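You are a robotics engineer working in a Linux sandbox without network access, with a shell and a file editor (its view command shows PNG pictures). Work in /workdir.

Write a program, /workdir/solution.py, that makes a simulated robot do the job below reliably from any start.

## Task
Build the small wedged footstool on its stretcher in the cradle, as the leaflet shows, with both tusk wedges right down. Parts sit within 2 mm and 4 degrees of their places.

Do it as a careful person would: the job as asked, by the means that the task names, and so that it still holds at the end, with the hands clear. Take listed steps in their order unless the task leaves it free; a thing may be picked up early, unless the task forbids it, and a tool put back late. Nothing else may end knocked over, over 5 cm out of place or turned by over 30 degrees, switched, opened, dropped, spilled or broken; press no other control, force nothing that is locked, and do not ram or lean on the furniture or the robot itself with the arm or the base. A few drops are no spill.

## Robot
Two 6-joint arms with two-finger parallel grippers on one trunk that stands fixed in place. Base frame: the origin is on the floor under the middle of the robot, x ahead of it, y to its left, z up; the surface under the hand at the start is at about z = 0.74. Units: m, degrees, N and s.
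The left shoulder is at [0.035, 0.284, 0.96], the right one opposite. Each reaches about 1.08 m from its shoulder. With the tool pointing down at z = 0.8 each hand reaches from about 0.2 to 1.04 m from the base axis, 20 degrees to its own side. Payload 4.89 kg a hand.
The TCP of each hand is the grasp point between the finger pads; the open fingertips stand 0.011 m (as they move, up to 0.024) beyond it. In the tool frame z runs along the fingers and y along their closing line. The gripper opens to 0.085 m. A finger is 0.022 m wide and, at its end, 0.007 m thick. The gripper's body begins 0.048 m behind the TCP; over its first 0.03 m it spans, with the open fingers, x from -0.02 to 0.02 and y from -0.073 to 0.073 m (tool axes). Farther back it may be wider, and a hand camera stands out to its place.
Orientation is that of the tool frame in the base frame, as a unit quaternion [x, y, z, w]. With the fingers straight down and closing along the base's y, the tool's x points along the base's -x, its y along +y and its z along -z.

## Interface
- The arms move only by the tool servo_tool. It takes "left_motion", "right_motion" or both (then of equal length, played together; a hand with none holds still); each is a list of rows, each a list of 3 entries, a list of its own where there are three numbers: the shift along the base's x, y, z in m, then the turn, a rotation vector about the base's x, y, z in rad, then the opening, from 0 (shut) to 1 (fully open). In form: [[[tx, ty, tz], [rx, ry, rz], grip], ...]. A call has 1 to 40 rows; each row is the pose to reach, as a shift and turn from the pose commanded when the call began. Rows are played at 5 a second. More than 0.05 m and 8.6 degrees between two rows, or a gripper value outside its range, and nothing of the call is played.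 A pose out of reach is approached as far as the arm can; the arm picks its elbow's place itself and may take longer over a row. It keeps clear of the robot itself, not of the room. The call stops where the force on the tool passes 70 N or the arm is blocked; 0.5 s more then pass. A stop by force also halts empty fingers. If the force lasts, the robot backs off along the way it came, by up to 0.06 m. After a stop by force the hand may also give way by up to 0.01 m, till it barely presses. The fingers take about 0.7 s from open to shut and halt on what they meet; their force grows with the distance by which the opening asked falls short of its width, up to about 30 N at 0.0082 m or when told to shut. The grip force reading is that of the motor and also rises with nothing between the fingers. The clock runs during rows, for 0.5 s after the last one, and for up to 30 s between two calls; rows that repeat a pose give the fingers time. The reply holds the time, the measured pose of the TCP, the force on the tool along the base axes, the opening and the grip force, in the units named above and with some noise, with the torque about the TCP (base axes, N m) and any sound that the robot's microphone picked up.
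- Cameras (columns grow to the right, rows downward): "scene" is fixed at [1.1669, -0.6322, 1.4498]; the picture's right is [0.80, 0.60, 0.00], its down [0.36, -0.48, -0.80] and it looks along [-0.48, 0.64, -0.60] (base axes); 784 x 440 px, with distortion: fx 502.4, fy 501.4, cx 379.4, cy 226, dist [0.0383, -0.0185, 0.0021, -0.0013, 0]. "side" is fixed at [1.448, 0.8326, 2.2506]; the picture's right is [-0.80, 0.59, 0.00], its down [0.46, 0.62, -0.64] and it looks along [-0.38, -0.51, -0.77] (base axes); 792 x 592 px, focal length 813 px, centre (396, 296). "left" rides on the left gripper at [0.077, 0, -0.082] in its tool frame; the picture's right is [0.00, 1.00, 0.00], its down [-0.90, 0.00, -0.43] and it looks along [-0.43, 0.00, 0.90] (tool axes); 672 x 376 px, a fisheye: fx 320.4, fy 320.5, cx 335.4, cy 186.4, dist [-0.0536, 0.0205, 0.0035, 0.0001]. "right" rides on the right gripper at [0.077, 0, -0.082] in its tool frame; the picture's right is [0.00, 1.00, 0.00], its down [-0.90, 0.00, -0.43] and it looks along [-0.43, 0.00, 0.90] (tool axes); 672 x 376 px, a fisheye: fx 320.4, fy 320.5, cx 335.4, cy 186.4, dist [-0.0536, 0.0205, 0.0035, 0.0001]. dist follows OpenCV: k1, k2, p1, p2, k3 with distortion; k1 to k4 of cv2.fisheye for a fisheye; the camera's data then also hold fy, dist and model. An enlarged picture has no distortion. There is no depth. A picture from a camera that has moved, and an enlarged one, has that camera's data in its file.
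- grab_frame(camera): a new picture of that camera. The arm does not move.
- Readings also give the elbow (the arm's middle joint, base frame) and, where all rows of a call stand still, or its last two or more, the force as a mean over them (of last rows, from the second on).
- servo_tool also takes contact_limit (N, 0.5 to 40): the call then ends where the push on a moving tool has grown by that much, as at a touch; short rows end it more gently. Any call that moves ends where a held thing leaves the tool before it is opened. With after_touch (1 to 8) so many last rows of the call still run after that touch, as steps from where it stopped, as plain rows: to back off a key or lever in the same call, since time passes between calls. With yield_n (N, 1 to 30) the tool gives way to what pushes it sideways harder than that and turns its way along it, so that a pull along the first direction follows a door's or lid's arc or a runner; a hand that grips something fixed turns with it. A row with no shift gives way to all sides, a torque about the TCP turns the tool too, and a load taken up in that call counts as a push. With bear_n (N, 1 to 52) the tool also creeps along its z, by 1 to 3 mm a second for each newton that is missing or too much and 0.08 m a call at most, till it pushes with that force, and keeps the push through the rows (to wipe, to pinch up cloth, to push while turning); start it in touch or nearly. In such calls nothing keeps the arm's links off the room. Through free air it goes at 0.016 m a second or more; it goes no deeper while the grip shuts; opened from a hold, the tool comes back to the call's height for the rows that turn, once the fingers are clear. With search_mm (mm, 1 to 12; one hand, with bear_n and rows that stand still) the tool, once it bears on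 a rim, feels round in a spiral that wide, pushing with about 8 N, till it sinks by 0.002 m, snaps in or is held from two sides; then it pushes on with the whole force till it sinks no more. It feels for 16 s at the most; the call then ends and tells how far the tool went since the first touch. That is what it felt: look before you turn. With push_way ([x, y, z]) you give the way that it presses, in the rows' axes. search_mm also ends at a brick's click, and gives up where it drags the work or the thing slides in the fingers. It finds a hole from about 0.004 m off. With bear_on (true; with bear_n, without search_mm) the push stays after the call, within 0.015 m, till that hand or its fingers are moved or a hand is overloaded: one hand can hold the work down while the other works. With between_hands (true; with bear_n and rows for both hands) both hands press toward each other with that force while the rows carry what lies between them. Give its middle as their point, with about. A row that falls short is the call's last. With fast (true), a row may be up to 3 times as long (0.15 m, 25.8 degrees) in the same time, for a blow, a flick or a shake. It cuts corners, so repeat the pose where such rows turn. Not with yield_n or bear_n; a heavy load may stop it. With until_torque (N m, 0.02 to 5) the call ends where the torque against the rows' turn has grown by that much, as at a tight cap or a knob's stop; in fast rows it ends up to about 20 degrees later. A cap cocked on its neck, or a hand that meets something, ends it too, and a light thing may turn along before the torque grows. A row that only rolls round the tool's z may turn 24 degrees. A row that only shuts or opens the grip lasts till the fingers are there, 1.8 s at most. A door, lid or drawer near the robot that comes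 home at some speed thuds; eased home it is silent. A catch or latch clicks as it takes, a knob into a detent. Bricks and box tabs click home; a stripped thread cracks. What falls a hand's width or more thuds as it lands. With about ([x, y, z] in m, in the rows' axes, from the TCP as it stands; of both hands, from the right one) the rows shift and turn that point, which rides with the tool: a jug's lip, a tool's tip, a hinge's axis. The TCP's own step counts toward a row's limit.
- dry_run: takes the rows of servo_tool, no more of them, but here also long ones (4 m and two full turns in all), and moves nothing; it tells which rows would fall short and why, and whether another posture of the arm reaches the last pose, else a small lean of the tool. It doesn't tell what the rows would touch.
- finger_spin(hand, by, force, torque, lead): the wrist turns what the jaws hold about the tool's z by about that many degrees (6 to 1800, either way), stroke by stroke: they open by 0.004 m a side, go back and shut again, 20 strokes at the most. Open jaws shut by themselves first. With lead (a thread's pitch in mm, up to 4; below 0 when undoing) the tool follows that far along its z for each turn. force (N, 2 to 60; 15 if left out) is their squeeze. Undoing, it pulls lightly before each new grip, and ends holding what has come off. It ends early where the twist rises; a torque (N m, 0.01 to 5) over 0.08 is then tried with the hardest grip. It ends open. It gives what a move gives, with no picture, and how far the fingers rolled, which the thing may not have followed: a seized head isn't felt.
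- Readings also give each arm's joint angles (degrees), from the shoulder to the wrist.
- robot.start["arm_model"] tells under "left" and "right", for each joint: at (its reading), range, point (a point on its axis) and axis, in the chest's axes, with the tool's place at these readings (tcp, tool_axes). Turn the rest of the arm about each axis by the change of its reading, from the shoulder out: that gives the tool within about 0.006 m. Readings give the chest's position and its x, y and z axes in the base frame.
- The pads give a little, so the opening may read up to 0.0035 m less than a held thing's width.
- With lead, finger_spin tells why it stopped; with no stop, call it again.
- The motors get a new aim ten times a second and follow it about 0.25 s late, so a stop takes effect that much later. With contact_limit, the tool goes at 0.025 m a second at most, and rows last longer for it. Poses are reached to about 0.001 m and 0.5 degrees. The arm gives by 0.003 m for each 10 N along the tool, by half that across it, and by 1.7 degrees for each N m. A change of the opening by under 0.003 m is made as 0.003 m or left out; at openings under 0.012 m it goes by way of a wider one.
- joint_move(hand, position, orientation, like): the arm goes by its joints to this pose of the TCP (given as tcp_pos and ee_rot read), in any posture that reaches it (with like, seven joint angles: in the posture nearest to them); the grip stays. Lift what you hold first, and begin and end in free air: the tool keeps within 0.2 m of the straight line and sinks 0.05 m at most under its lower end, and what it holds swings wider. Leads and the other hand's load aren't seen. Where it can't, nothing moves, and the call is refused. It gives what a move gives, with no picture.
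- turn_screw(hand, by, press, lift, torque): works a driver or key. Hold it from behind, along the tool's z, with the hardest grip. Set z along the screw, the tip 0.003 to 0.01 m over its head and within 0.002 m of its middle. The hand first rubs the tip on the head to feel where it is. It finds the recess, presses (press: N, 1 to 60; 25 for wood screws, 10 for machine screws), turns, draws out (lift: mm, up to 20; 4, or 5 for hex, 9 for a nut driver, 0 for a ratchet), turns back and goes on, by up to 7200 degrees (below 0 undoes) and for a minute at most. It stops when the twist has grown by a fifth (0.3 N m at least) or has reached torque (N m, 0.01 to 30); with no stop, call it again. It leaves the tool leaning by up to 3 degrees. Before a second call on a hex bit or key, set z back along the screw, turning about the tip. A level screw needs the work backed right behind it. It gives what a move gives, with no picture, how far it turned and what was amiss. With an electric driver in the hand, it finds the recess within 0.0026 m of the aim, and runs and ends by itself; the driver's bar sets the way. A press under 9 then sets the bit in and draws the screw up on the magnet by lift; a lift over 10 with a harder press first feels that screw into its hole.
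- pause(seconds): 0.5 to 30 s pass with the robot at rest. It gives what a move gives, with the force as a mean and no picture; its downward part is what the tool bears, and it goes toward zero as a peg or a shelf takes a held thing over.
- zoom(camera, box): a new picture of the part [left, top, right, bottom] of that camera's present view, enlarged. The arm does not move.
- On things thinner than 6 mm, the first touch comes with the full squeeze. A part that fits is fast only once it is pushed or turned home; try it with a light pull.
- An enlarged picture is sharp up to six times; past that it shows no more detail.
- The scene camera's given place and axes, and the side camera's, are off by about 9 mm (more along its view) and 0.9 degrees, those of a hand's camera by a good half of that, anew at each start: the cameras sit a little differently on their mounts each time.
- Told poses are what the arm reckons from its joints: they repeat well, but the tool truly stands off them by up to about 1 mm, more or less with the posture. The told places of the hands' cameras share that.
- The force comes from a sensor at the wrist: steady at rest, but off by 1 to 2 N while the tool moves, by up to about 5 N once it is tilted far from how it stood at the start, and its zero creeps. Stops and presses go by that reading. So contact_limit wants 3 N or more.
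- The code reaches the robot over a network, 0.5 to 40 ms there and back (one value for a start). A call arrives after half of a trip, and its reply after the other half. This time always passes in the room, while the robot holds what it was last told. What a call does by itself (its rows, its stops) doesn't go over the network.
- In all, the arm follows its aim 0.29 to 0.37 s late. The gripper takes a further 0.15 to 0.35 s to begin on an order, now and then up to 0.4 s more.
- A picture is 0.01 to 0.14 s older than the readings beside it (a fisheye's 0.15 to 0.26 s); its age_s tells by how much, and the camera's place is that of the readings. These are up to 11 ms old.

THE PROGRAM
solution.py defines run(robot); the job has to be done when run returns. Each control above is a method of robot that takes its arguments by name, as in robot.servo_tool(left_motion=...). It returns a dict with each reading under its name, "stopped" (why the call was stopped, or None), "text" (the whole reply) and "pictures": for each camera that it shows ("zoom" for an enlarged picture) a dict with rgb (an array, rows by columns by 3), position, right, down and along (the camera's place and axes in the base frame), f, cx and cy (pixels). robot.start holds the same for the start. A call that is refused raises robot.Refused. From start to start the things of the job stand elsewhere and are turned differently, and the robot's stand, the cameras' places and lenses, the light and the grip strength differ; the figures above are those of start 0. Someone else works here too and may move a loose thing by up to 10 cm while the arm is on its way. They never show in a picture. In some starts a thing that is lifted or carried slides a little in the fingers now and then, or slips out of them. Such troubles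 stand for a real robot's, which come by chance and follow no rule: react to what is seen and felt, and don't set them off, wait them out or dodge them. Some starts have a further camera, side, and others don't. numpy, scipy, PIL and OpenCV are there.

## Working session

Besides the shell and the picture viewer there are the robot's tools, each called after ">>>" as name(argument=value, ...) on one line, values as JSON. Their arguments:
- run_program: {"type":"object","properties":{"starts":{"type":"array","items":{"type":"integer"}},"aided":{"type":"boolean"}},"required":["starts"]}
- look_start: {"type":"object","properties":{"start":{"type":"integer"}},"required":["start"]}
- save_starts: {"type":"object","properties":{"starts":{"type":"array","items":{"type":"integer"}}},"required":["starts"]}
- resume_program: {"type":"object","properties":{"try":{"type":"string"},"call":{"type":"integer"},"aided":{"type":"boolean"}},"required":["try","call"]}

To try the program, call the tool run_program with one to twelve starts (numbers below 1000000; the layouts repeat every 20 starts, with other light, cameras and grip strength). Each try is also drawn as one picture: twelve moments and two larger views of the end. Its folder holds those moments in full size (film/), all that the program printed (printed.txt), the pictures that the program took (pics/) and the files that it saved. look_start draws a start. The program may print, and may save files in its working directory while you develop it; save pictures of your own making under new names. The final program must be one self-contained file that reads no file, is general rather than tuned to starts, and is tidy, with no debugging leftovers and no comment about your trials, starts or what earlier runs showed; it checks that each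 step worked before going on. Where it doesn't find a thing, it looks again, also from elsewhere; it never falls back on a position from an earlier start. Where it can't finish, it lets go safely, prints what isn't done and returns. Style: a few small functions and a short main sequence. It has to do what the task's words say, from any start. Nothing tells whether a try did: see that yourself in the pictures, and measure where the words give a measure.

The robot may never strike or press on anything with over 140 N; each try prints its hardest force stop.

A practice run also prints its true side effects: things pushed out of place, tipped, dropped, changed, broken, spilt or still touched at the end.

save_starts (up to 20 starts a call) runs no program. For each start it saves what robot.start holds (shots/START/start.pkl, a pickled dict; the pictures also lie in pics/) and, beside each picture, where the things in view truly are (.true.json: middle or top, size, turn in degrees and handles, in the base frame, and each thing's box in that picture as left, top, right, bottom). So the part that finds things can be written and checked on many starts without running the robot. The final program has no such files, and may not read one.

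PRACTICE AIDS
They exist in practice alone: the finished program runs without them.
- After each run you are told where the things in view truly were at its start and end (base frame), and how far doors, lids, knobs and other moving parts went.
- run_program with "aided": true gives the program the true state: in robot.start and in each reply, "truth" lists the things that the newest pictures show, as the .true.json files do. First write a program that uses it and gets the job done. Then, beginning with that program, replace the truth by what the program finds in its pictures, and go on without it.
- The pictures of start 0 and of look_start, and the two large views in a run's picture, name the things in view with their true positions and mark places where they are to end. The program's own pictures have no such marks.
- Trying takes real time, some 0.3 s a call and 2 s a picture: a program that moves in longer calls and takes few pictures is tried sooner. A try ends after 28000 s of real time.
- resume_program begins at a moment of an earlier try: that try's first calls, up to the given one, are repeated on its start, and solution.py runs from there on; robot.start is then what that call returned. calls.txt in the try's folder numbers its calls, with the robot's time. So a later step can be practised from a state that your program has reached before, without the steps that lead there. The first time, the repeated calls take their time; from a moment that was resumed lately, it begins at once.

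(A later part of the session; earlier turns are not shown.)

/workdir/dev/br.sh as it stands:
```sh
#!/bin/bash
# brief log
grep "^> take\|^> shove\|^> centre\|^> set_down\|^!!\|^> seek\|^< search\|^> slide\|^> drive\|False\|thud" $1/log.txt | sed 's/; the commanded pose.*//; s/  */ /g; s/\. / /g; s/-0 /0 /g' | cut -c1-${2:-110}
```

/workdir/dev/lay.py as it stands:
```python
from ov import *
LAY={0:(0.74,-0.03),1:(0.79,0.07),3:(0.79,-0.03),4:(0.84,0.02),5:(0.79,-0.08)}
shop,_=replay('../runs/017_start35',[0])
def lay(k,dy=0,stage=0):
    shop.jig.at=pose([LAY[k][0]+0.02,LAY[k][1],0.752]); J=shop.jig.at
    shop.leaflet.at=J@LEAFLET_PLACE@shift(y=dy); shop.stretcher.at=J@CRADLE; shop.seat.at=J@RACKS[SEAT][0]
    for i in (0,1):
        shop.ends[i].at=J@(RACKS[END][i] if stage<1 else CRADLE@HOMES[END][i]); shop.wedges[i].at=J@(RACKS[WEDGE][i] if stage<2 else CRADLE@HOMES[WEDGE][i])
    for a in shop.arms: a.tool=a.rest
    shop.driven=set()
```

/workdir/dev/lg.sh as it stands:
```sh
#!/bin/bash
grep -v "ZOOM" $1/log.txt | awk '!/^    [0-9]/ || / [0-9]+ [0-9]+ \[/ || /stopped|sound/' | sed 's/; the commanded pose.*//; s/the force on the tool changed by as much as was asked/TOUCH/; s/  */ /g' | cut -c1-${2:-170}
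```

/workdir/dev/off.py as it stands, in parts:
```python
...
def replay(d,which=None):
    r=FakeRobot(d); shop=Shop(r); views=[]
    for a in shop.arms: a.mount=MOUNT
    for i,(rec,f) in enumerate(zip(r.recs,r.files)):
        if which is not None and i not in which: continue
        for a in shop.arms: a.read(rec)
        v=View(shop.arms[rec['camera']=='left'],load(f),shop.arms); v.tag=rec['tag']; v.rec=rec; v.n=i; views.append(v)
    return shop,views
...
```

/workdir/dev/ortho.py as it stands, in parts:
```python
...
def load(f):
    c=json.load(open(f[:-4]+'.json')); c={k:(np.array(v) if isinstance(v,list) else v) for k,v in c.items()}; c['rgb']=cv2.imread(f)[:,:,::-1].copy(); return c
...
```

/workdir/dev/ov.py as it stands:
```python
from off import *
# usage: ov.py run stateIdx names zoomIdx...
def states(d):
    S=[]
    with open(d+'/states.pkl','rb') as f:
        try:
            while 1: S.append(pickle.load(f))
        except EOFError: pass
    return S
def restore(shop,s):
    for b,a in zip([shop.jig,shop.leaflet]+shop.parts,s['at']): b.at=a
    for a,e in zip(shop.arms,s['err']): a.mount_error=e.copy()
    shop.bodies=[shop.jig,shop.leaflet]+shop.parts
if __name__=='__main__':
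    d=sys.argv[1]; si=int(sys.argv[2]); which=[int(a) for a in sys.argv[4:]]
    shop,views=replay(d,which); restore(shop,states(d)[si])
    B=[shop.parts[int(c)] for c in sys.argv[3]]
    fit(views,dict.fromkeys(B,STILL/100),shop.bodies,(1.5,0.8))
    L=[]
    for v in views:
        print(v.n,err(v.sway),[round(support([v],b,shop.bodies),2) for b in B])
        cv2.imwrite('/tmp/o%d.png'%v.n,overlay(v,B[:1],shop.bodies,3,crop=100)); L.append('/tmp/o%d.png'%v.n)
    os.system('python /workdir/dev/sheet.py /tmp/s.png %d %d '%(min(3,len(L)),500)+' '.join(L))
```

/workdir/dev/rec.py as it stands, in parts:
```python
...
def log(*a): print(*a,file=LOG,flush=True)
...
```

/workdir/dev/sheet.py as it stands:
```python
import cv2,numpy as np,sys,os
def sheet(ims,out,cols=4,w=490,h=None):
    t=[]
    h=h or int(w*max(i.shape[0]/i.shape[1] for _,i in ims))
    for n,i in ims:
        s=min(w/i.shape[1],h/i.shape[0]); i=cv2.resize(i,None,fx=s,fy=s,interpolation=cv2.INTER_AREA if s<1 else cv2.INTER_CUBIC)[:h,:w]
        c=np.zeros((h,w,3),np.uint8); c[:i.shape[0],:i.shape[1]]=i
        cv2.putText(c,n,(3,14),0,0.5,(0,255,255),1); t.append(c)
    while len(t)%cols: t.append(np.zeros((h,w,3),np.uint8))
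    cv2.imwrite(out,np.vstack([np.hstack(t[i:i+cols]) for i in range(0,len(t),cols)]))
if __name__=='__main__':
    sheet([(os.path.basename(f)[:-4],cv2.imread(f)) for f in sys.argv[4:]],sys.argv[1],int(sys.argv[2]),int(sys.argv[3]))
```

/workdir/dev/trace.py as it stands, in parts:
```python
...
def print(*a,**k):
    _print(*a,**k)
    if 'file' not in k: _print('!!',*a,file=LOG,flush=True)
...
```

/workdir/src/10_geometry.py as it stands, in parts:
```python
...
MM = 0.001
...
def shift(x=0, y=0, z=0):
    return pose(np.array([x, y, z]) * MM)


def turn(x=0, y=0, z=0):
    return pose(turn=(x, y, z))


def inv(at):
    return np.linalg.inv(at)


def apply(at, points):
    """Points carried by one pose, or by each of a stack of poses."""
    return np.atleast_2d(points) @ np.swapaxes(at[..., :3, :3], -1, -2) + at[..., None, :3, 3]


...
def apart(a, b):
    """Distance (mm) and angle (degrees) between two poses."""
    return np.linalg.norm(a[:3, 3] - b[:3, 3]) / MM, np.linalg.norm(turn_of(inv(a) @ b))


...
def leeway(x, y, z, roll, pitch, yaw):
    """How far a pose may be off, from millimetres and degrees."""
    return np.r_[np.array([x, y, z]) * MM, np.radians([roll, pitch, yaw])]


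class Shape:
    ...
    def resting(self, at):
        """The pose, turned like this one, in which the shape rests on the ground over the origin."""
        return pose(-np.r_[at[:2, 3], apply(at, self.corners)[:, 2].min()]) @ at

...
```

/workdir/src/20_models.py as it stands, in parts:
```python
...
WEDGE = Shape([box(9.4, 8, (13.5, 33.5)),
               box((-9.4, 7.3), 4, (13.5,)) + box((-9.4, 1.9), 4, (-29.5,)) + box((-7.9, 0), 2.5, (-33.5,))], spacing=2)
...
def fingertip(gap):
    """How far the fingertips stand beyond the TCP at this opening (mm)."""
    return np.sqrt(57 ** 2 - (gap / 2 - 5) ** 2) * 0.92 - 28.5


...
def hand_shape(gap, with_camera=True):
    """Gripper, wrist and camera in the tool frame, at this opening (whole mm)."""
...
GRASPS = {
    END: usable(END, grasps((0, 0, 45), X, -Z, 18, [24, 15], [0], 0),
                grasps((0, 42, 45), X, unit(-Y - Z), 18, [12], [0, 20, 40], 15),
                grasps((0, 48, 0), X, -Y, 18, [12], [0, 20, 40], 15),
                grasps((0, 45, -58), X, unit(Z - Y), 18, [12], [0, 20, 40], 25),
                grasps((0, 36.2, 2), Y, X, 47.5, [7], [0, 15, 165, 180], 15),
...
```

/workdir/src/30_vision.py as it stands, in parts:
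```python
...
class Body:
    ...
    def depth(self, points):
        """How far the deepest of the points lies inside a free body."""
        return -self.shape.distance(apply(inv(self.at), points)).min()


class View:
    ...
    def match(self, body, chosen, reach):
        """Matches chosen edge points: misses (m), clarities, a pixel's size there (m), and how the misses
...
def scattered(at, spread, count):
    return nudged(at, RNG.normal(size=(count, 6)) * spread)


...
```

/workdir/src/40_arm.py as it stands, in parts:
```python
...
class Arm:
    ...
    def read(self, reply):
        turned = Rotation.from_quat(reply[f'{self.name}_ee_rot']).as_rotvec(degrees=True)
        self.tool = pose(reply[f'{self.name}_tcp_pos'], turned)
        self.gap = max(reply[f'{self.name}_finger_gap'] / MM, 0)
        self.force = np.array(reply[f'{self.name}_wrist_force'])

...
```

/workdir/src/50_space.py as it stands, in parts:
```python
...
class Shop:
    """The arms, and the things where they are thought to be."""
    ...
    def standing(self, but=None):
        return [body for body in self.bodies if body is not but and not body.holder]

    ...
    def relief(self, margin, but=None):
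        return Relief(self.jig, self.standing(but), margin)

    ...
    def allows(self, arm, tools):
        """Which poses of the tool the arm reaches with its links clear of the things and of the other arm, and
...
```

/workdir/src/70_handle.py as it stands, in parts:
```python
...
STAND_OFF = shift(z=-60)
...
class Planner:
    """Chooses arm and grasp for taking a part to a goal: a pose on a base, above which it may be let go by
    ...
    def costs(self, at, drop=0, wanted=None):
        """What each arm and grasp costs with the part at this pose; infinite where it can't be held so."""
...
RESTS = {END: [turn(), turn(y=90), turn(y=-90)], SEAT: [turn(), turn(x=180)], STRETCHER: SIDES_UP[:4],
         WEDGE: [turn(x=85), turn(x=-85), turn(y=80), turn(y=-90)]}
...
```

```bash
cd /workdir; for s in 105; do echo "=== $s"; dev/br.sh runs/025_start$s 130 | grep -v "^< search\|^> seek" | uniq | sed -n '9,140p'; done
```

```text
=== 105
> take right wedge grasp([ 8 0 41 179 0 -16.] w16 c2)
!! Mishap: stopped in row 14 (right hand): the held thing left the tool
> take right wedge grasp([-18 0 24 0 90 -0.] w16 c50)
> set_down right wedge goal(jig [ -30 -180 7 -62 62 74.])
> take right wedge grasp([-18 0 24 0 90 -0.] w16 c50)
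> set_down right wedge goal(jig [ -10 -180 7 -91 38 108.])
> take right wedge grasp([-18 0 24 0 90 -0.] w16 c50)
> set_down right wedge goal(jig [ -30 -200 7 91 38 -108.])
!! Mishap: stopped in row 13 (right hand): the held thing left the tool
> take right wedge grasp([ 15 0 38 166 0 -69.] w16 c32)
> set_down right wedge goal(stretcher [-104 0 2 0 0 180.])
> drive_wedge wedge 0
> take right wedge grasp([ 5 0 41 180 0 0.] w16 c0)
!! Mishap: stopped in row 7 (right hand): the held thing left the tool
> take right wedge grasp([-18 0 24 127 0 127.] w16 c38)
> set_down right wedge goal(jig [-110 20 7 -116 0 138.])
> take right wedge grasp([-18 0 24 127 0 127.] w16 c38)
> set_down right wedge goal(jig [-110 0 7 -116 0 138.])
> take right wedge grasp([-18 0 24 127 0 127.] w16 c38)
> set_down right wedge goal(jig [-110 0 7 -116 0 138.])
> take right wedge grasp([-18 0 24 127 0 127.] w16 c38)
> set_down right wedge goal(jig [-110 -20 7 -116 0 138.])
> take right wedge grasp([-18 0 24 127 0 127.] w16 c38)
> set_down right wedge goal(jig [-110 0 7 91 38 -108.])
> take right wedge grasp([-18 0 24 127 0 127.] w16 c38)
> set_down right wedge goal(jig [-110 0 7 -116 0 138.])
!! Mishap: the wedge is not in the hand as it should be
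!! Mishap: stopped in row 4 (right hand): the held thing left the tool
> take right wedge grasp([-18 0 24 127 0 127.] w16 c38)
> set_down right wedge goal(jig [-110 0 7 91 38 -108.])
> take left wedge grasp([-17 0 30 147 0 103.] w16 c32)
> set_down left wedge goal(jig [-110 -60 7 91 38 -108.])
> take left wedge grasp([-17 0 30 147 0 103.] w16 c32)
> set_down left wedge goal(jig [-110 0 7 91 38 -108.])
> take left wedge grasp([-17 0 30 147 0 103.] w16 c32)
> set_down left wedge goal(jig [-110 20 7 91 38 -108.])
> take left wedge grasp([-17 0 30 147 0 103.] w16 c32)
> set_down left wedge goal(jig [-110 0 7 91 38 -108.])
> take left wedge grasp([-18 0 24 127 0 127.] w16 c38)
> set_down left wedge goal(jig [-110 0 7 -116 0 138.])
> take right wedge grasp([-18 0 24 127 0 127.] w16 c38)
> set_down right wedge goal(jig [-110 -20 7 -116 0 138.])
!! Mishap: stopped in row 7 (right hand): the held thing left the tool
> take right wedge grasp([-18 0 24 127 0 127.] w16 c38)
> set_down right wedge goal(jig [-110 -20 7 -116 0 138.])
> take left wedge grasp([-18 0 24 127 0 127.] w16 c38)
> set_down left wedge goal(jig [-110 -20 7 -116 0 138.])
> take right wedge grasp([-18 0 24 127 0 127.] w16 c38)
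> set_down right wedge goal(jig [-110 0 7 -91 38 108.])
> take right wedge grasp([-18 0 24 127 0 127.] w16 c38)
> set_down right wedge goal(jig [-110 -20 7 -116 0 138.])
> take right wedge grasp([-18 0 24 127 0 127.] w16 c38)
> set_down right wedge goal(jig [-110 -20 7 -116 0 138.])
> shove wedge
> take right wedge grasp([-18 0 24 127 0 127.] w16 c38)
> set_down right wedge goal(jig [-110 0 7 -91 38 108.])
> take right wedge grasp([-18 0 24 127 0 127.] w16 c38)
> set_down right wedge goal(jig [-110 0 7 -91 38 108.])
> take right wedge grasp([-18 0 24 127 0 127.] w16 c38)
> set_down right wedge goal(jig [-110 0 7 91 38 -108.])
> take right wedge grasp([-18 0 24 127 0 127.] w16 c38)
> set_down right wedge goal(jig [-110 0 7 91 38 -108.])
> take left wedge grasp([-17 0 30 147 0 103.] w16 c32)
> set_down left wedge goal(jig [ -90 20 7 91 38 -108.])
> take right wedge grasp([-17 0 30 147 0 103.] w16 c32)
> set_down right wedge goal(jig [-90 -20 7 -91 38 108.])
> shove wedge
> take left wedge grasp([-22 0 32 147 0 103.] w16 c44)
> set_down left wedge goal(jig [-90 -20 7 -91 38 108.])
> take left wedge grasp([-20 0 31 147 0 103.] w16 c38)
> set_down left wedge goal(jig [-110 -120 7 -91 38 108.])
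!! Mishap: stopped in row 11 (left hand): the held thing left the tool
> take left wedge grasp([ 18 0 24 127 0 -127.] w16 c38)
> set_down left wedge goal(jig [-110 0 9 35 -85 35.])
> take right wedge grasp([ 18 0 24 0 -90 0.] w16 c50)
> set_down right wedge goal(jig [-110 0 9 35 -85 35.])
> take right wedge grasp([ 18 0 24 0 -90 0.] w16 c50)
> set_down right wedge goal(jig [-110 -20 9 0 -90 0.])
> take right wedge grasp([ 18 0 24 0 -90 0.] w16 c50)
> set_down right wedge goal(jig [-110 0 9 -35 -85 -35.])
> take right wedge grasp([ 18 0 24 0 -90 0.] w16 c50)
> set_down right wedge goal(jig [-110 0 9 -35 -85 -35.])
> take left wedge grasp([ 18 0 24 0 -90 0.] w16 c50)
> set_down left wedge goal(jig [-110 -20 9 0 -90 0.])
> take left wedge grasp([ 21 0 24 127 0 -127.] w16 c44)
> set_down left wedge goal(jig [-110 0 9 35 -85 35.])
> take left wedge grasp([ 18 0 24 0 -90 0.] w16 c50)
> set_down left wedge goal(jig [-110 20 9 0 -90 0.])
> take right wedge grasp([ 18 0 24 0 -90 0.] w16 c50)
> set_down right wedge goal(jig [-110 0 9 -35 -85 -35.])
> take right wedge grasp([ 18 0 24 0 -90 0.] w16 c50)
> set_down right wedge goal(jig [-110 0 9 0 -90 0.])
> take right wedge grasp([ 18 0 24 0 -90 0.] w16 c50)
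> set_down right wedge goal(jig [-110 20 9 0 -90 0.])
> take right wedge grasp([ 18 0 24 0 -90 0.] w16 c50)
> set_down right wedge goal(jig [-110 0 9 -35 -85 -35.])
> take right wedge grasp([ 21 0 24 0 -90 0.] w16 c56)
> set_down right wedge goal(jig [-110 0 9 -35 -85 -35.])
> take right wedge grasp([ 18 0 24 0 -90 0.] w16 c50)
> set_down right wedge goal(jig [-110 -120 9 0 -90 0.])
> take right wedge grasp([ 11 -5 0 59 -84 -84.] w67 c81)
> set_down right wedge goal(jig [-110 -120 9 0 -90 0.])
> take right wedge grasp([ 24 0 24 0 -90 0.] w16 c62)
> set_down right wedge goal(jig [ -70 -180 9 101 -42 101.])
> take right wedge grasp([ 15 0 38 166 0 -69.] w16 c32)
> set_down right wedge goal(jig [ 80 -230 38 0 0 90.])
> take right wedge grasp([ 5 0 41 180 0 0.] w16 c0)
!! Mishap: stopped in row 10 (right hand): the held thing left the tool
> shove wedge
> take right wedge grasp([ 0 -18 24 -69 -69 -69.] w18.7 c38)
> set_down right wedge goal(jig [ -90 -180 7 -40 -96 105.])
> take right wedge grasp([ 0 -17 40 -101 101 42.] w18.7 c50)
> set_down right wedge goal(jig [ 80 -230 38 0 0 -90.])
> take right wedge grasp([ 5 0 41 0 -180 0.] w16 c12)
> set_down right wedge goal(stretcher [104 0 2 0 0 0.])
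> drive_wedge wedge 1
> take left seat grasp([ 0 40 7 180 0 0.] w43 c12)
> set_down left seat goal(stretcher [ 0 0 62 0 0 0.])
!! Mishap: stopped in row 4 (left hand): the held thing left the tool
> take left seat grasp([ -2 40 6 0 165 0.] w43 c4)
> set_down left seat goal(stretcher [ 0 0 62 0 0 180.])
!! The footstool is built.
!! time 5462.0 pictures 675 cpu 611
```

```bash
cd /workdir; dev/lg.sh runs/025_start101 150 | awk '/^> take right wedge/{c++} c>=1' | head -90
```

```text
> take right wedge grasp([ 8. 0. 41. 179. -0. -16.] w16 c2)
 fit wedge 1 sup 0.85 moved [ 0.2 -0. 0. 0. 0. 0. ] 
 433.8 right 16 5 [ 889.4 -153.5 827.2] F [0.4, 0.3, 1.4] gap 0.0258 0.3
> carry right wedge
 444.4 right 22 4 [ 825.2 -126.5 845.9] F [1.1, 0.4, 0.5] gap 0.016 33.2
 447.9 right 10 4 [ 768.9 -102.1 844.2] F [1.1, 0.1, 0.7] gap 0.016 32.7
< carry True 0.0s
> set_down right wedge goal(stretcher [-104. 0. 2. 0. 0. 180.])
> carry right wedge
 452.7 right 20 4 [772. -93.8 847.8] F [-0.2, 0.2, 0.1] gap 0.016 32.8
 fit wedge held 4 sup 0.77 moved [-1. 0. 0.7 0.1 -0.4 -0. ] 
 fit wedge held 1 sup 0.83 moved [ -0.4 0. 0.2 -29.1 0.3 -177.6] 
 459.4 right 22 4 [785.1 -41.8 933. ] F [0.8, -0.1, 0.5] gap 0.016 32.7
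 460.9 right 4 4 [787.2 -34.5 933.4] F [0.3, -0.2, 0.0] gap 0.016 32.8
 fit wedge held 4 sup 0.71 moved [-0.1 -0. -0.5 0. 0. 0. ] 
 fit wedge held 1 sup 0.68 moved [ 0.4 -0. -0.1 -29.5 0.5 -177.5] 
 465.3 right 14 4 [790. -25.6 971.3] F [0.2, 0.2, 0.2] gap 0.016 32.8
< carry True 0.8s
> aim right wedge goal(stretcher [-104. 0. 2. 0. 0. 180.])
 fit wedge held 4 sup 0.63 moved [-3.3 -0.5 0.8 -0.7 -6.7 0.6] 
 fit wedge held 1 sup 0.42 moved [ 0.2 -0. -0.1 -7.1 -2.1 -179.8] 
 471.2 right 22 6 [790.3 -30.7 935.5] F [0.0, 0.5, 0.3] gap 0.016 32.7
 474.7 right 14 6 [790.8 -29.3 907.5] F [0.8, 0.2, 0.7] gap 0.016 32.8
< set_down True 1.5s
> release right wedge
> inspect right [stretcher end end]
 fit stretcher 4 sup 0.63 moved [ 0. -0.3 0.4 0. -0. 0.1] 
 fit end 4 sup 0.79 moved [ 0.2 -0.5 0.1 -0. -0. 0.3] 
 fit end 4 sup 0.79 moved [ 0.2 -0.3 0. 0. 0. 0. ] 
 fit wedge 4 sup 0.44 moved [-0.1 -1.7 5.3 0. 0. 0.1] 
== STEP t 496.0 str [-0.5 -0.5 0.2 -0. 0. 0.1]
 end 0 [ 0.1 0.1 0.2 -0. -0. 0.1]
 end 1 [ 0.5 0.2 0. 0. -0. 0. ]
 wedge 0 [ 2.4 -0.3 6.1 -0. 0. -0. ]
> drive_wedge wedge 0
 508.8 right 14 10 [790.5 -38.6 891.6] F [0.2, 0.0, 0.7] gap 0.0 23.6 stopped in row 11 (right hand): TOUCH
> inspect right [stretcher end end]
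 fit stretcher 4 sup 0.56 moved [-0.2 -0.3 0. -0. 0. 0.1] 
 fit end 4 sup 0.79 moved [-0.1 -0.2 0.1 -0. -0. -0. ] 
 fit end 4 sup 0.78 moved [-0.1 0. -0. -0. -0. 0. ] 
 fit wedge 4 sup 0.50 moved [ 0.1 -0.4 -2.2 -0. -0. 0.2] 
== STEP t 524.9 str [-0.7 -0.4 0. -0. 0. 0.1]
 end 0 [-0. 0.1 0.6 -0. -0. -0. ]
 end 1 [ 0.9 0.1 0. -0. -0. -0. ]
 wedge 0 [ 2.5 -0.2 3.9 0. 0. 0.2]
> drive_wedge wedge 0
 535.8 right 13 10 [790.5 -38.7 891.2] F [-0.2, -0.2, 1.7] gap 0.0 26.6 stopped in row 10 (right hand): TOUCH
> inspect right [stretcher end end]
 fit stretcher 4 sup 0.61 moved [ 0.2 -0. -0.6 0. -0. 0. ] 
 fit end 4 sup 0.75 moved [ 0. 0. -0.4 0. 0. 0. ] 
 fit end 4 sup 0.75 moved [-0.1 0.4 -0.3 -0. 0. -0.1] 
 fit wedge 4 sup 0.43 moved [ 0.3 0.7 0. 0. 0. -0.7] 
== STEP t 555.0 str [-0.8 -0.6 -0.4 -0. 0. 0.1]
 end 0 [-0.1 -0.1 0.6 -0. -0. -0. ]
 end 1 [ 1.4 0.2 0. 0. 0. -0.1]
 wedge 0 [ 1.7 0.1 4.4 -0. 0. -0.6]
> drive_wedge wedge 0
 567.2 right 13 10 [790.4 -38.8 890.9] F [0.3, 0.4, 1.5] gap 0.0 17.4 stopped in row 9 (right hand): TOUCH
> inspect right [stretcher end end]
 fit stretcher 4 sup 0.58 moved [-0.4 -0. 0. -0. 0. 0. ] 
 fit end 4 sup 0.78 moved [-0.3 0. 0.2 0. 0. 0. ] 
 fit end 4 sup 0.75 moved [-0.4 0.1 0.4 0. -0. -0. ] 
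 fit wedge 4 sup 0.46 moved [-0.1 -0.4 -1.5 0. -0. -0.3] 
== STEP t 585.9 str [-0.8 -0.4 -0.2 -0. 0. 0.2]
 end 0 [-0.2 0. 0.5 -0. -0. -0. ]
 end 1 [ 1.6 0.2 0.1 0. -0. -0.1]
 wedge 0 [ 2.1 0.4 2.5 0. 0. -0.9]
> drive_wedge wedge 0
 603.7 right 12 10 [790.8 -38.9 890.7] F [0.3, 0.4, 0.8] gap 0.0 26.9 stopped in row 9 (right hand): TOUCH
> inspect right [stretcher end end]
 fit stretcher 4 sup 0.64 moved [ 0.1 -0. -0.1 0. -0. 0.1] 
 fit end 4 sup 0.75 moved [ 0.1 -0.2 -0.1 0. 0. 0.1] 
 fit end 4 sup 0.78 moved [ 0. 0.1 0.1 -0. 0. -0.1] 
 fit wedge 4 sup 0.48 moved [-0.3 -0.1 0.3 0. 0. 1. ] 
== STEP t 622.5 str [-0.8 -0.6 -0.2 -0. 0. 0.2]
 end 0 [-0.1 -0. 0.4 -0. -0. -0. ]
 end 1 [ 1.9 0.2 0.1 0. 0. -0.3]
 wedge 0 [ 2.3 -0.1 2.7 -0. 0. 0.3]
> drive_wedge wedge 0
 634.3 right 12 10 [790.9 -39.1 890.3] F [0.1, 0.0, 1.2] gap 0.0 23.8 stopped in row 9 (right hand): TOUCH
> inspect right [stretcher end end]
 fit stretcher 4 sup 0.62 moved [-0.1 0.1 0.2 -0. 0. 0. ] 
 fit end 4 sup 0.79 moved [-0. 0.1 0.1 -0. -0. 0.1] 
 fit end 4 sup 0.78 moved [-0.1 0.1 0.2 0. 0. -0. ] 
 fit wedge 4 sup 0.46 moved [ 0.3 0.2 0.1 0. 0. -0. ] 
== STEP t 650.5 str [-0.6 -0.5 -0.1 -0. 0. 0.3]
 end 0 [-0.1 0. 0.5 -0. -0. -0. ]
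 end 1 [ 2. 0.1 0. 0. -0. -0.3]
 wedge 0 [ 2.2 0.4 2.8 -0. 0. 0.2]
> drive_wedge wedge 0
```

```bash
cd /workdir; cat > /tmp/f.py <<'EOF'
import re,glob,numpy as np,collections
S=collections.defaultdict(list)
for d in sorted(glob.glob('runs/01[78]_*')+glob.glob('runs/02*')):
    ctx='';prev=None;nd=0
    for l in open(d+'/log.txt'):
        if l.startswith('> '): ctx=l.split()[1]; nd+=ctx=='drive_wedge'
        m=re.match(r'\s+fit wedge held (\d+) sup ([\d.]+)',l)
        if m:
            if m[1]=='4': prev=float(m[2])
            else: S[ctx].append((float(m[2])-prev,prev,d[5:]))
    if nd>2: print(d,nd)
for k,v in S.items():
    v.sort(reverse=True); a=np.array([x[0] for x in v]); print(k,len(v),np.percentile(a,[5,50,75,90,95,99]).round(2)); print([(round(x[0],2),x[1],x[2]) for x in v[:12]])
EOF
python /tmp/f.py; dev/lg.sh runs/025_start100 150 | awk '/^> take right wedge/{c++} c>=3' | head -24;  dev/lg.sh runs/025_start100 170 | awk '/^> take right wedge/{c++} c>=3' | grep -A6 "^> shove" | grep "^> shove\|right\|fit wedge\|Mishap" | head -40
```

```text
> take right wedge grasp([ 8. 0. 41. 179. -0. -16.] w16 c2)
 fit wedge 1 sup 0.85 moved [-0.2 0.1 -0. -0. 0. -0. ] 
 738.8 right 15 5 [ 840.7 -312.6 827.4] F [0.3, 0.0, 0.4] gap 0.0264 0.0
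> carry right wedge
 749.6 right 22 4 [ 783.3 -259.5 847.5] F [0.4, -0.6, 0.4] gap 0.016 38.9
 752.9 right 9 4 [ 744.1 -222.9 847.7] F [0.0, -1.0, 0.0] gap 0.016 38.6
 fit wedge held 4 sup 0.74 moved [-0.6 -0. 1. -0.6 -0.1 -0.6] 
 fit wedge held 1 sup 0.60 moved [ -0.6 0. 0.5 -30.8 -1.5 -177.3] 
 755.8 right 8 4 [ 721.2 -201.2 844.6] F [0.1, -0.4, -0.1] gap 0.016 38.9
< carry True 0.4s
> set_down right wedge goal(stretcher [-104. 0. 2. 0. 0. 180.])
> carry right wedge
 760.5 right 20 4 [ 723.4 -191.8 848.7] F [-0.2, -0.9, 0.3] gap 0.016 38.9
 fit wedge held 4 sup 0.76 moved [ 0.2 0.3 -0.6 0.8 -0.3 -0.7] 
 fit wedge held 1 sup 0.63 moved [ -0.9 0. 0.7 -30. 1.4 -177.5] 
 763.6 right 20 4 [ 724.9 -187. 858.5] F [0.2, -0.1, 0.4] gap 0.0 28.2 stopped in row 12 (right hand): the held thing left the tool
!! Mishap: stopped in row 12 (right hand): the held thing left the tool
> stand_clear
> survey
> overview
 fit leaflet 4 sup 0.80 moved [ 0.6 0.1 0.6 -0. -0. -0. ] 
 fit stretcher 4 sup 0.65 moved [-0.1 -0.1 -0. -0. 0. -0. ] 
 fit end 4 sup 0.76 moved [-0.2 0.1 -0.2 -0. 0. -0.2] 
 fit end 4 sup 0.77 moved [ 0.3 -0.3 -0.2 -0. 0. 0. ] 
> shove wedge
!! Mishap: the wedge cannot be reached where it lies
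> shove wedge
!! Mishap: the wedge cannot be reached where it lies
> shove wedge
!! Mishap: the wedge cannot be reached where it lies
> shove wedge
 1234.9 right 13 4 [ 747.5 -188.1 777.8] F [0.3, 0.6, 3.7] gap 0.0 24.2
 1240.0 right 22 6 [ 683.9 -172. 778.6] F [2.0, -0.3, 6.4] gap 0.0 24.7
 1242.3 right 8 6 [ 666.8 -167.6 778.3] F [3.3, -0.6, 6.1] gap 0.0 28.6
 fit wedge 14 sup 0.70 moved [ 44.6 -9.5 -0.4 0.7 -0.2 -11.7] 
> shove wedge
 1295.9 right 12 4 [ 704. -177.9 779.8] F [0.6, 0.0, 2.7] gap 0.0 31.2
 1297.9 right 22 6 [ 690.9 -171.1 780.8] F [-1.3, -1.4, 6.6] gap 0.0 31.3 stopped in row 7 (right hand): TOUCH
 fit wedge 14 sup 0.70 moved [ 9.1 -4.1 -0.5 -0.2 0.1 1.4] 
> shove wedge
 1356.6 right 12 4 [ 699.6 -176. 781.5] F [0.0, -0.3, 3.4] gap 0.0 31.3
 1359.7 right 20 6 [ 677.3 -154.8 782.6] F [-0.9, -0.6, 5.4] gap 0.0 31.4 stopped in row 13 (right hand): TOUCH
 fit wedge 14 sup 0.72 moved [ 15.4 -10.9 -2.1 -0.5 0.6 0.6] 
> shove wedge
 1416.9 right 13 4 [ 685. -165. 778.3] F [0.1, 0.4, 3.6] gap 0.0 31.4
 1420.0 right 12 6 [ 660.6 -151.2 778.9] F [1.9, -1.5, 5.6] gap 0.0 31.4
 fit wedge 14 sup 0.74 moved [21.2 -8.1 0.1 0.1 -0.1 0.3] 
> shove wedge
 fit wedge 14 sup 0.72 moved [-0.7 14.2 0.4 -0.2 -0.1 13.3] 
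> shove wedge
!! Mishap: the wedge cannot be reached where it lies
> shove wedge
!! Mishap: the wedge cannot be reached where it lies
> shove wedge
!! Mishap: the wedge cannot be reached where it lies
> shove wedge
!! Mishap: the wedge cannot be reached where it lies
> shove wedge
!! Mishap: the wedge cannot be reached where it liesTraceback (most recent call last):
  File "/tmp/f.py", line 10, in <module>
    else: S[ctx].append((float(m[2])-prev,prev,d[5:]))
                         ~~~~~~~~~~~^~~~~
TypeError: unsupported operand type(s) for -: 'float' and 'NoneType'
```

```bash
cd /workdir; sed -i "s/if m\[1\]=='4'/if m[1]!='1'/" /tmp/f.py; python /tmp/f.py; cat > /tmp/g.py <<'EOF'
import sys; sys.path.insert(0,'/workdir/dev')
from ov import *
d=sys.argv[1]; last=None
for i,s in enumerate(states(d)):
    J=s['at'][0]; w=[inv(J)@a for a in s['at'][-2:]]
    print(i,s['n'],*[np.r_[a[:3,3]/MM,np.degrees(np.arctan2(a[1,2],a[0,2])),a[2,:3]*10].round().astype(int) for a in w])
EOF
python /tmp/g.py runs/025_start100; ls runs/025_start100/pics | tail -3; cat dev/p7.py
```

```text
runs/018_start0 3
runs/025_start101 16
carry 570 [-0.22 -0.12 -0.09 -0.06 -0.04  0.  ]
[(0.06, 0.77, '025_start101'), (0.04, 0.68, '025_start102'), (0.03, 0.77, '025_start101'), (0.03, 0.59, '025_start101'), (0.02, 0.75, '025_start109'), (0.01, 0.75, '025_start109'), (0.0, 0.74, '025_start105'), (0.0, 0.72, '020_start8'), (0.0, 0.71, '025_start101'), (0.0, 0.68, '025_start103'), (0.0, 0.65, '024_start2'), (-0.01, 0.72, '025_start105')]
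aim 185 [-0.29 -0.17 -0.13 -0.08 -0.04  0.01]
[(0.03, 0.61, '018_start0'), (0.02, 0.68, '025_start105'), (0.01, 0.73, '025_start105'), (-0.02, 0.7, '025_start105'), (-0.02, 0.68, '025_start109'), (-0.03, 0.69, '025_start105'), (-0.03, 0.63, '025_start105'), (-0.03, 0.52, '025_start105'), (-0.04, 0.7, '025_start105'), (-0.04, 0.58, '025_start105'), (-0.05, 0.7, '025_start105'), (-0.05, 0.66, '025_start105')]
take 1 [-0.1 -0.1 -0.1 -0.1 -0.1 -0.1]
[(-0.1, 0.67, '020_start3')]
0 12 [  80 -291   37 -106    0    0   10] [  80 -231   37 -111    0    0   10]
1 19 [  80 -291   37 -106    0    0   10] [  80 -231   37 -111    0    0   10]
2 26 [  80 -291   37 -106    0    0   10] [  80 -231   37 -111    0    0   10]
3 37 [  80 -291   37 -106    0    0   10] [  80 -231   37 -111    0    0   10]
4 44 [  80 -291   37 -106    0    0   10] [  80 -231   37 -111    0    0   10]
5 64 [  80 -291   37  -87    0    0   10] [  80 -229   36  -56    0    0   10]
6 77 [  80 -291   37  -87    0    0   10] [-19 104  78  80   0   0  10]
7 80 [  80 -291   37  -87    0    0   10] [-19 103  78  78   0   0  10]
8 102 [ -47 -126    7  158    0   10    1] [-19 103  78  70   0   0  10]
9 114 [ -47 -126    7  158    0   10    1] [-19 103  78  73   0   0  10]
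10 126 [ -47 -127    7  158    0   10    1] [-19 103  78 -81   0   0  10]
11 138 [ -47 -127    7  157    0   10    1] [-19 103  78  74   0   0  10]
12 141 [ -83 -115    7  146    0   10    1] [-19 103  78  74   0   0  10]
13 144 [ -87 -113    7  147    0   10    1] [-19 103  78  74   0   0  10]
14 147 [ -94 -102    6  147    0   10    1] [-19 103  78  74   0   0  10]
15 150 [-97 -97   7 148   0  10   1] [-19 103  78  74   0   0  10]
16 153 [ -77 -104    7  161    0   10    1] [-19 103  78  74   0   0  10]
17 165 [ -78 -104    7  161    0   10    1] [-19 103  78  75   0   0  10]
18 177 [ -78 -104    7  161    0   10    1] [-19 104  78  77   0   0  10]
19 189 [ -77 -104    7  161    0   10    1] [-19 103  78  84   0   0  10]
20 201 [ -78 -104    7  161    0   10    1] [-19 103  78  78   0   0  10]
715_zoom.png
717_zoom.json
717_zoom.png
from lay import *
k=int(sys.argv[1]); R=np.random.default_rng(k); lay(k,0,1); w=shop.wedges[1]; J=shop.jig.at
im=np.zeros((900,500,3),'u1')
def px(p): q=apply(inv(J),p)/MM; return np.int32(np.c_[q[:,0]+250,450-q[:,1]])
for b in shop.standing(w):
    for c in b.shape.solids: cv2.polylines(im,[cv2.convexHull(px(apply(b.at,c)))],True,(120,120,120))
K=np.array([[80,-230],[-125,-165],[-125,165],[-20,102],[80,-260],[-40,-180],[-20,-102]])
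n=0; T0=time.time(); tally={}
while time.time()-T0<240:
    i=R.choice([0,0,1,2,4,4,5]); p=K[i]+R.random()*(K[i+1]-K[i])+R.normal(size=2)*25
    L=turn(z=R.uniform(0,360))@RESTS[WEDGE][R.integers(4)]; L=shift(*p)@pose(-Z*apply(L,WEDGE.corners)[:,2].min())@L
    if shop.relief(0,w).lift((J@shift(z=0.5)@L)[None],WEDGE.cloud)[0]>0 or p[0]<-165: continue
    w.at=J@L; A=[w.at]; res='loop'
    for j in range(4):
        P=Planner(shop,w)
        if np.isfinite(P.costs(w.at)).any(): res='ok%d'%j; break
        t=time.time(); s=first((lambda st:st and (way,st))(P.stroke(a,way)) for way in P.ways_out() for a in shop.nearest_arms(w))
        if not s: res='stuck'; print('stuck',p.round(),round(time.time()-t)); break
        if time.time()-t>12: print(p.round(),(s[0]/MM).round()[:2],'lean',round(np.degrees(np.arccos(-s[1][1][0][2,2]))),round(time.time()-t),'s')
        w.at=pose(s[0])@w.at; A.append(w.at)
    tally[res]=tally.get(res,0)+1
    for c in WEDGE.solids: cv2.polylines(im,[cv2.convexHull(px(apply(A[0],c)))],True,(0,70,0) if res=='ok0' else (0,255,255) if res[:2]=='ok' else (0,0,255))
    for a,b in zip(A,A[1:]): cv2.arrowedLine(im,tuple(px(a[:3,3])[0]),tuple(px(b[:3,3])[0]),(255,200,0))
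print(tally); cv2.imwrite('/tmp/m%d.png'%k,cv2.rotate(im,cv2.ROTATE_90_COUNTERCLOCKWISE)[50:470,150:])
```

```bash
cd /workdir; awk '/^def rake/,/^def bring/' runs/018_start2/solution.py | head -40; for r in runs/018_start2; do dev/lg.sh $r 170 | grep -B3 -A2 "^> seek wedge" | grep "right\|left\|fit wedge 1[45]" | cut -c1-140 | head -50; done
```

```text
def rake(shop, planner, part):
    """Drags a part that lies too near something to be taken into the open, under shut fingertips."""
    shifts = planner.way_out()
    arm, tool = planner.stroke(shifts)
    arm.grip(0)
    travel(shop, arm, shift(z=15) @ tool)
    if arm.move(shift(z=-8) @ tool, speed=10, touch=4):
        arm.move(*shift(z=-2) @ shifts @ arm.tool, speed=20, touch=20)
        part.at = shifts[-1] @ part.at
    arm.move(shift(z=15) @ arm.tool, speed=40)
    seek(shop, part)


def bring(shop, parts, goals):
 fit wedge 15 sup 0.63 moved [ 15.4 44.5 -130.2 -39.1 77.5 41.7] err [-0.7 1.2 -1.8] true [0.822, -0.102, 0.759] yaw 142.0 tilt 85
 fit wedge 15 sup 0.69 moved [-0.1 -0. -0.2 -0.5 -0.1 -0.2] err [-0.8 1.2 -2. ] true [0.822, -0.102, 0.759] yaw 142.0 tilt 85
 732.3 right 14 4 [ 846.6 -101.3 789.9] F [-0.9, -0.6, -0.8] gap 0.0 20.9 stopped in row 9 (right hand): TOUCH
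 737.1 right 21 20 [905.4 -99.6 795.7] F [-1.2, -0.8, -1.9] gap 0.0 20.7 the right upper arm leant on something, up to 65 N hardest press of
!! Mishap: the right hand was held up
 fit wedge 15 sup 0.66 moved [-60.3 -0.4 0. -0.3 1.8 1.9] err [-1.1 0.9 -0.3] true [0.822, -0.102, 0.759] yaw 144.0 tilt 85
 fit wedge 15 sup 0.69 moved [ 0.1 0.1 0.2 0.3 -1.6 -0.1] err [-1. 1. -0.1] true [0.822, -0.102, 0.759] yaw 144.0 tilt 85
 875.7 right 14 4 [ 838.3 -114.5 784.2] F [-2.2, -1.1, -0.2] gap 0.0 19.0 hardest press of base, trunk or arm so far: 65 N stopped in row 7 
 880.5 right 21 20 [ 898. -113. 789.4] F [-0.9, -1.3, -1.6] gap 0.0 23.7 the right upper arm leant on something, up to 57 N hardest press of
!! Mishap: the right hand was held up
 fit wedge 15 sup 0.63 moved [-57.2 -1. -0.5 -0.2 -0.4 5.9] err [-0.2 1.1 -0.7] true [0.824, -0.103, 0.759] yaw 150.0 tilt 85
 fit wedge 15 sup 0.69 moved [ 0.1 0.2 -0.3 0. 0.3 -0.1] err [-0.1 1.4 -1. ] true [0.824, -0.103, 0.759] yaw 150.0 tilt 85
 1059.5 right 14 4 [ 846.8 -108.8 786.8] F [-0.8, -0.4, -1.3] gap 0.0 23.4 hardest press of base, trunk or arm so far: 65 N stopped in row 7
 1064.3 right 21 20 [ 907. -111. 807.5] F [-1.7, -0.5, -1.1] gap 0.0 23.5 the right upper arm leant on something, up to 79 N hardest press o
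 fit wedge 15 sup 0.70 moved [-60.2 -0.2 -0.1 -0.2 -0.4 0. ] err [-0.3 0.2 -1.1] true [0.824, -0.102, 0.759] yaw 150.0 tilt 85
 1099.9 right 14 4 [831.8 -71.9 792.4] F [-0.4, 0.4, 0.4] gap 0.0 14.8 hardest press of base, trunk or arm so far: 78 N stops so far: 1 stop
 1102.0 right 21 20 [850.2 -72.3 791.6] F [-0.4, 0.9, 0.2] gap 0.0 15.3 hardest press of base, trunk or arm so far: 78 N stops so far: 2, th
 fit wedge 15 sup 0.73 moved [-56.6 -4.3 -0. -0.1 0. -3.3] err [-0.9 0.9 -1.1] true [0.828, -0.107, 0.759] yaw 146.0 tilt 85
 1140.6 left 14 4 [836.4 -65.8 789.1] F [0.2, 0.8, -0.2] gap 0.0 19.1 hardest press of base, trunk or arm so far: 78 N stops so far: 2, the 
 1145.4 left 21 20 [888.1 -35.9 787.1] F [0.0, 0.5, -1.6] gap 0.0 23.2 hardest press of base, trunk or arm so far: 78 N stops so far: 2, the
 fit wedge 15 sup 0.68 moved [-52.3 -32.6 -0.2 0.1 -0.2 -2.4] err [-0.3 0.3 -1.3] true [0.827, -0.109, 0.759] yaw 144.0 tilt 85
 1184.5 right 14 4 [ 823.8 -141.8 783.6] F [-0.3, -0.1, -0.5] gap 0.0 23.8 hardest press of base, trunk or arm so far: 78 N stops so far: 2,
 1189.2 right 21 20 [ 875.6 -111.8 781. ] F [-0.8, 0.2, -1.0] gap 0.0 23.3 hardest press of base, trunk or arm so far: 78 N stops so far: 2,
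 fit wedge 15 sup 0.72 moved [-51.5 -28.5 0.2 0.2 0.8 2.4] err [-0.9 0.8 -1.1] true [0.828, -0.108, 0.759] yaw 146.0 tilt 85
 1224.8 right 14 4 [ 827.8 -143.5 781.7] F [-0.7, -0.8, -0.6] gap 0.0 23.1 hardest press of base, trunk or arm so far: 78 N stops so far: 2,
 1229.6 right 21 20 [ 880.9 -113.4 785.8] F [-0.6, -0.1, -1.2] gap 0.0 22.8 the right upper arm leant on something, up to 61 N hardest press
!! Mishap: the right hand was held up
 fit wedge 15 sup 0.65 moved [-52.8 -29.5 0.5 -0.6 -0.6 0.3] err [-0.5 -0.1 -5.8] true [0.827, -0.107, 0.759] yaw 147.0 tilt 85
 fit wedge 15 sup 0.53 moved [ 1.5 0.5 0.9 0.5 0.2 -0.1] err [ 1. 0.4 -4.9] true [0.827, -0.107, 0.759] yaw 147.0 tilt 85
 1368.4 right 14 4 [ 827.7 -140.1 782.7] F [-0.8, 0.0, -1.3] gap 0.0 22.9 hardest press of base, trunk or arm so far: 78 N stops so far: 2, 
 1373.2 right 21 20 [ 879.2 -109.7 781.2] F [-0.5, -0.1, -1.4] gap 0.0 22.7 hardest press of base, trunk or arm so far: 78 N stops so far: 2
 fit wedge 15 sup 0.61 moved [-52.6 -31.3 -0.5 -0.2 -0.2 -0. ] err [-0.4 -0.6 -7.3] true [0.827, -0.107, 0.759] yaw 146.0 tilt 85
 1410.6 right 14 4 [ 839.9 -125. 783.8] F [-0.2, 0.2, -0.8] gap 0.0 23.3 hardest press of base, trunk or arm so far: 78 N stops so far: 2, t
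 1415.4 right 21 20 [ 897.7 -109.1 783.1] F [-1.2, 0.1, -2.1] gap 0.0 23.4 the right upper arm leant on something, up to 17 N hardest press 
 fit wedge 15 sup 0.53 moved [-58.1 -15.4 -1.4 -0.1 -1. -0.1] err [-0.5 -0.5 -8.7] true [0.827, -0.107, 0.759] yaw 146.0 tilt 85
 1458.0 right 14 4 [ 847.1 -109.3 789.8] F [0.1, -0.9, -1.2] gap 0.0 24.0 hardest press of base, trunk or arm so far: 78 N stops so far: 2, 
 1463.4 right 21 20 [906.3 -94.3 815.4] F [-0.3, -0.5, -1.6] gap 0.0 23.5 the right upper arm leant on something, up to 72 N hardest press o
 fit wedge 15 sup 0.71 moved [-53.6 -16.5 4.1 -0.2 1.8 7.4] err [-0.2 -1.3 -4.5] true [0.831, -0.107, 0.759] yaw 154.0 tilt 85
 1500.3 left 14 4 [844.4 -71.6 791. ] F [1.0, 0.6, -0.5] gap 0.0 23.8 hardest press of base, trunk or arm so far: 78 N stops so far: 3, the 
 1505.1 left 21 20 [896.2 -42.9 793.9] F [0.2, 0.8, -1.8] gap 0.0 23.8 the left upper arm leant on something, up to 36 N hardest press of ba
 fit wedge 15 sup 0.57 moved [-53.1 -30.7 -3. 0. -1.4 -1.2] err [-0.4 -0. -7.5] true [0.83, -0.109, 0.759] yaw 153.0 tilt 85
 1547.3 left 14 4 [843.8 -68.7 789.3] F [0.5, 0.6, -0.8] gap 0.0 23.4 hardest press of base, trunk or arm so far: 78 N stops so far: 3, the 
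 1552.1 left 21 20 [895.4 -38.7 787.6] F [0.7, 0.3, -0.9] gap 0.0 23.1 the left upper arm leant on something, up to 6 N hardest press of bas
 fit wedge 15 sup 0.58 moved [-53. -31.3 -0.1 0.1 0.1 -0.4] err [-0.5 -0.4 -7.6] true [0.829, -0.11, 0.759] yaw 153.0 tilt 85
 1594.0 right 14 4 [843.5 -85.5 792.3] F [0.0, 0.1, -1.1] gap 0.0 23.2 hardest press of base, trunk or arm so far: 78 N stops so far: 3, the
 1598.7 right 21 20 [ 902.1 -100.5 795. ] F [-0.1, 0.7, -1.4] gap 0.0 23.7 the right upper arm leant on something, up to 43 N hardest press 
 fit wedge 15 sup 0.68 moved [-30.1 2.5 1.6 -0.1 0.4 21.5] err [-0.6 -0.4 -5.9] true [0.857, -0.123, 0.759] yaw 174.0 tilt 85
 fit wedge 15 sup 0.68 moved [ -11.9 -0.5 -23.3 -106.9 -128. -9.8] err [-1. 0.8 -0.4] true [0.672, -0.268, 0.768] yaw -28.0 tilt 104
 fit wedge 15 sup 0.69 moved [ 0. 0.1 -0.1 0.1 0.3 -0.2] err [-1. 0.8 -0.5] true [0.672, -0.268, 0.768] yaw -28.0 tilt 104
 fit wedge 15 sup 0.66 moved [ 35.1 -27.6 -74.1 -10.2 60.7 11.4] err [-0. 0.9 -0.7] true [0.749, -0.24, 0.759] yaw -56.0 tilt 85
```

```bash
cd /workdir/dev; nproc; ls ../shots | head -3; ls ../shots/0; python - <<'EOF'
s=open('lay.py').read()
s=s.replace("shop,_=replay('../runs/017_start35',[0])","""class StartRobot:
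    start=pickle.load(open('/workdir/shots/0/start.pkl','rb'))
    def grab_frame(s,camera): return s.start
shop=Shop(StartRobot())""")
open('lay.py','w').write(s)
EOF
cat > q1.py <<'EOF'
# which fallen wedges can be taken directly
from lay import *
def falls(k,n,seed=0):
    R=np.random.default_rng(seed+k); lay(k,0,1); w=shop.wedges[1]; J=shop.jig.at; rel=shop.relief(0,w)
    segs=np.array([[80,-230,-125,-165],[-125,-165,-125,165],[-125,165,-20,102],[-20,115,-20,102],[80,-290,-40,-180],[-40,-180,-20,-102],[-20,-115,-20,-102]]); wt=np.array([2,3,2,1,2,1.5,1]); out=[]
    while len(out)<n:
        s=segs[R.choice(len(segs),p=wt/wt.sum())]; p0=s[:2]+R.random()*(s[2:]-s[:2])
        for _ in range(50):
            p=p0+R.normal(size=2)*27
            L=shift(*p)@WEDGE.resting(turn(z=R.uniform(0,360))@RESTS[WEDGE][R.integers(4)]); pts=apply(J@shift(z=0.5)@L,WEDGE.cloud)
            if all(b.depth(pts)<0 for b in shop.standing(w)): out.append(J@L); break
    return out
def draw(k,items):
    im=np.zeros((900,500,3),'u1'); J=shop.jig.at
    def px(p): q=apply(inv(J),p)/MM; return np.int32(np.c_[q[:,0]+250,450-q[:,1]])
    for b in shop.standing(shop.wedges[1]):
        for c in b.shape.solids: cv2.polylines(im,[cv2.convexHull(px(apply(b.at,c)))],True,(120,120,120))
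    for at,col in items:
        for c in WEDGE.solids: cv2.polylines(im,[cv2.convexHull(px(apply(at,c)))],True,col)
    cv2.imwrite('/tmp/m%d.png'%k,cv2.rotate(im,cv2.ROTATE_90_COUNTERCLOCKWISE)[110:480,200:800])
if __name__=='__main__':
    k=int(sys.argv[1]); w=shop.wedges[1]; items=[]; t=time.time(); ok=0
    for at in falls(k,150):
        w.at=at; P=Planner(shop,w); good=np.isfinite(P.costs(at)).any(); ok+=good
        items.append((at,(0,70,0) if good else (0,0,255)))
    print(k,ok,len(items),time.time()-t); draw(k,items)
EOF
export OMP_NUM_THREADS=1 OPENBLAS_NUM_THREADS=1; for k in 0 4; do python q1.py $k & done; wait; python -c "
import cv2,numpy as np
cv2.imwrite('/tmp/m.png',np.hstack([cv2.imread('/tmp/m%d.png'%k) for k in (0,4)]))"
```

```text
2
0
1
10
pics
start.pkl
4 93 150 14.727121829986572
0 98 150 15.599247455596924
```

View /tmp/m.png

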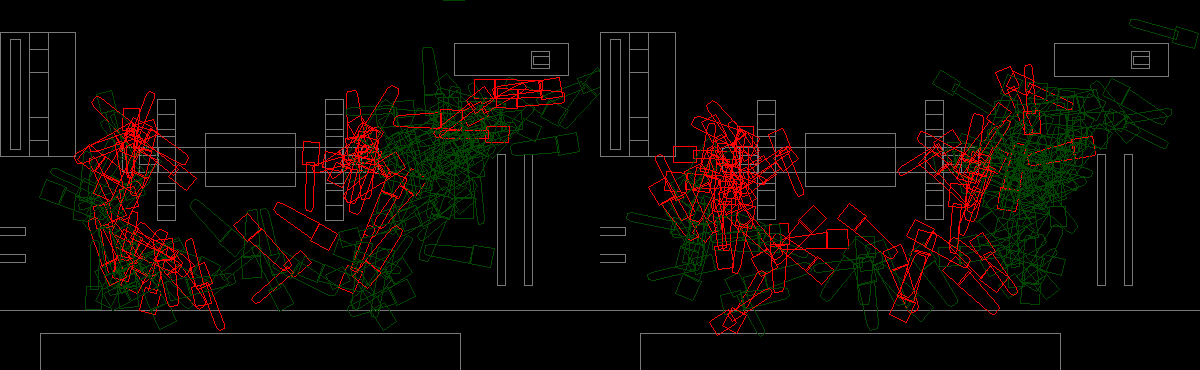

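```bash
cd /workdir/dev; cat > q2.py <<'EOF'
from q1 import *
k=int(sys.argv[1]); LEAN=float(sys.argv[2]); TILT=float(sys.argv[3]); N=int(sys.argv[4]); w=shop.wedges[1]; items=[]; t=time.time(); tally={}
def clear(tools,cloud,margin,bodies):
    pts=apply(tools,cloud).reshape(-1,3)
    return all(b.depth(pts)<-margin*MM for b in bodies)
def pinch(part):
    ground=apply(part.at,part.shape.corners)[:,2].min(); C=[]
    for g in GRASPS[part.shape]:
        tip=shift(z=fingertip(g.width)); at=part.at@g.at@tip
        if abs(at[2,1])>0.3 or at[2,2]>-0.3: continue
        T=scattered(at,leeway(0,0,0,15,15,15),N)@inv(tip); T=T[(np.abs(T[:,2,1])<TILT)&(T[:,2,2]<-LEAN)]
        gap=round(g.width)+14; H=hand_shape(gap)
        T[:,2,3]+=ground+2.5*MM-apply(T,H.corners)[...,2].min(1)
        C+=[(x,gap) for x in T]
    C.sort(key=lambda c:c[0][2,2]); T=np.array([c[0] for c in C])
    ok=[shop.allows(a,T)&shop.allows(a,T@STAND_OFF) for a in shop.arms]
    others=sorted(shop.standing(part),key=lambda b:apart(b.at,part.at)[0])
    for i in np.flatnonzero(ok[0]|ok[1]):
        x,gap=C[i]; H=hand_shape(gap).cloud
        if clear(x,H[::9],1,others) and clear(x,H[H[:,2]<-0.04],5,others) and clear(np.array([x@shift(z=-z) for z in (0,15,35,60)]),H,0.8,others+[part]): return x,gap
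for at in falls(k,150):
    w.at=at; P=Planner(shop,w)
    if np.isfinite(P.costs(at)).any(): r='ok'
    else: r='pinch' if pinch(w) else 'no'
    tally[r]=tally.get(r,0)+1
    if r!='ok': items.append((at,(0,90,90) if r=='pinch' else (0,0,255)))
print(sys.argv[1:],tally,round(time.time()-t)); draw(k,sorted(items,key=lambda i:i[1][2]))
EOF
cat > two.sh <<'EOF'
#!/bin/bash
export OMP_NUM_THREADS=1 OPENBLAS_NUM_THREADS=1; f=$1; a=$2; b=$3; shift 3
cd /workdir/dev; python $f $a "$@" & python $f $b "$@"; wait
python -c "
import cv2,numpy as np
cv2.imwrite('/tmp/m.png',np.hstack([cv2.imread('/tmp/m%d.png'%k) for k in ($a,$b)]))"
EOF
chmod +x two.sh; ./two.sh q2.py 0 4 0.45 0.27 60
```

```text
['0', '0.45', '0.27', '60'] {'ok': 98, 'pinch': 51, 'no': 1} 83
['4', '0.45', '0.27', '60'] {'pinch': 53, 'no': 4, 'ok': 93} 84
```

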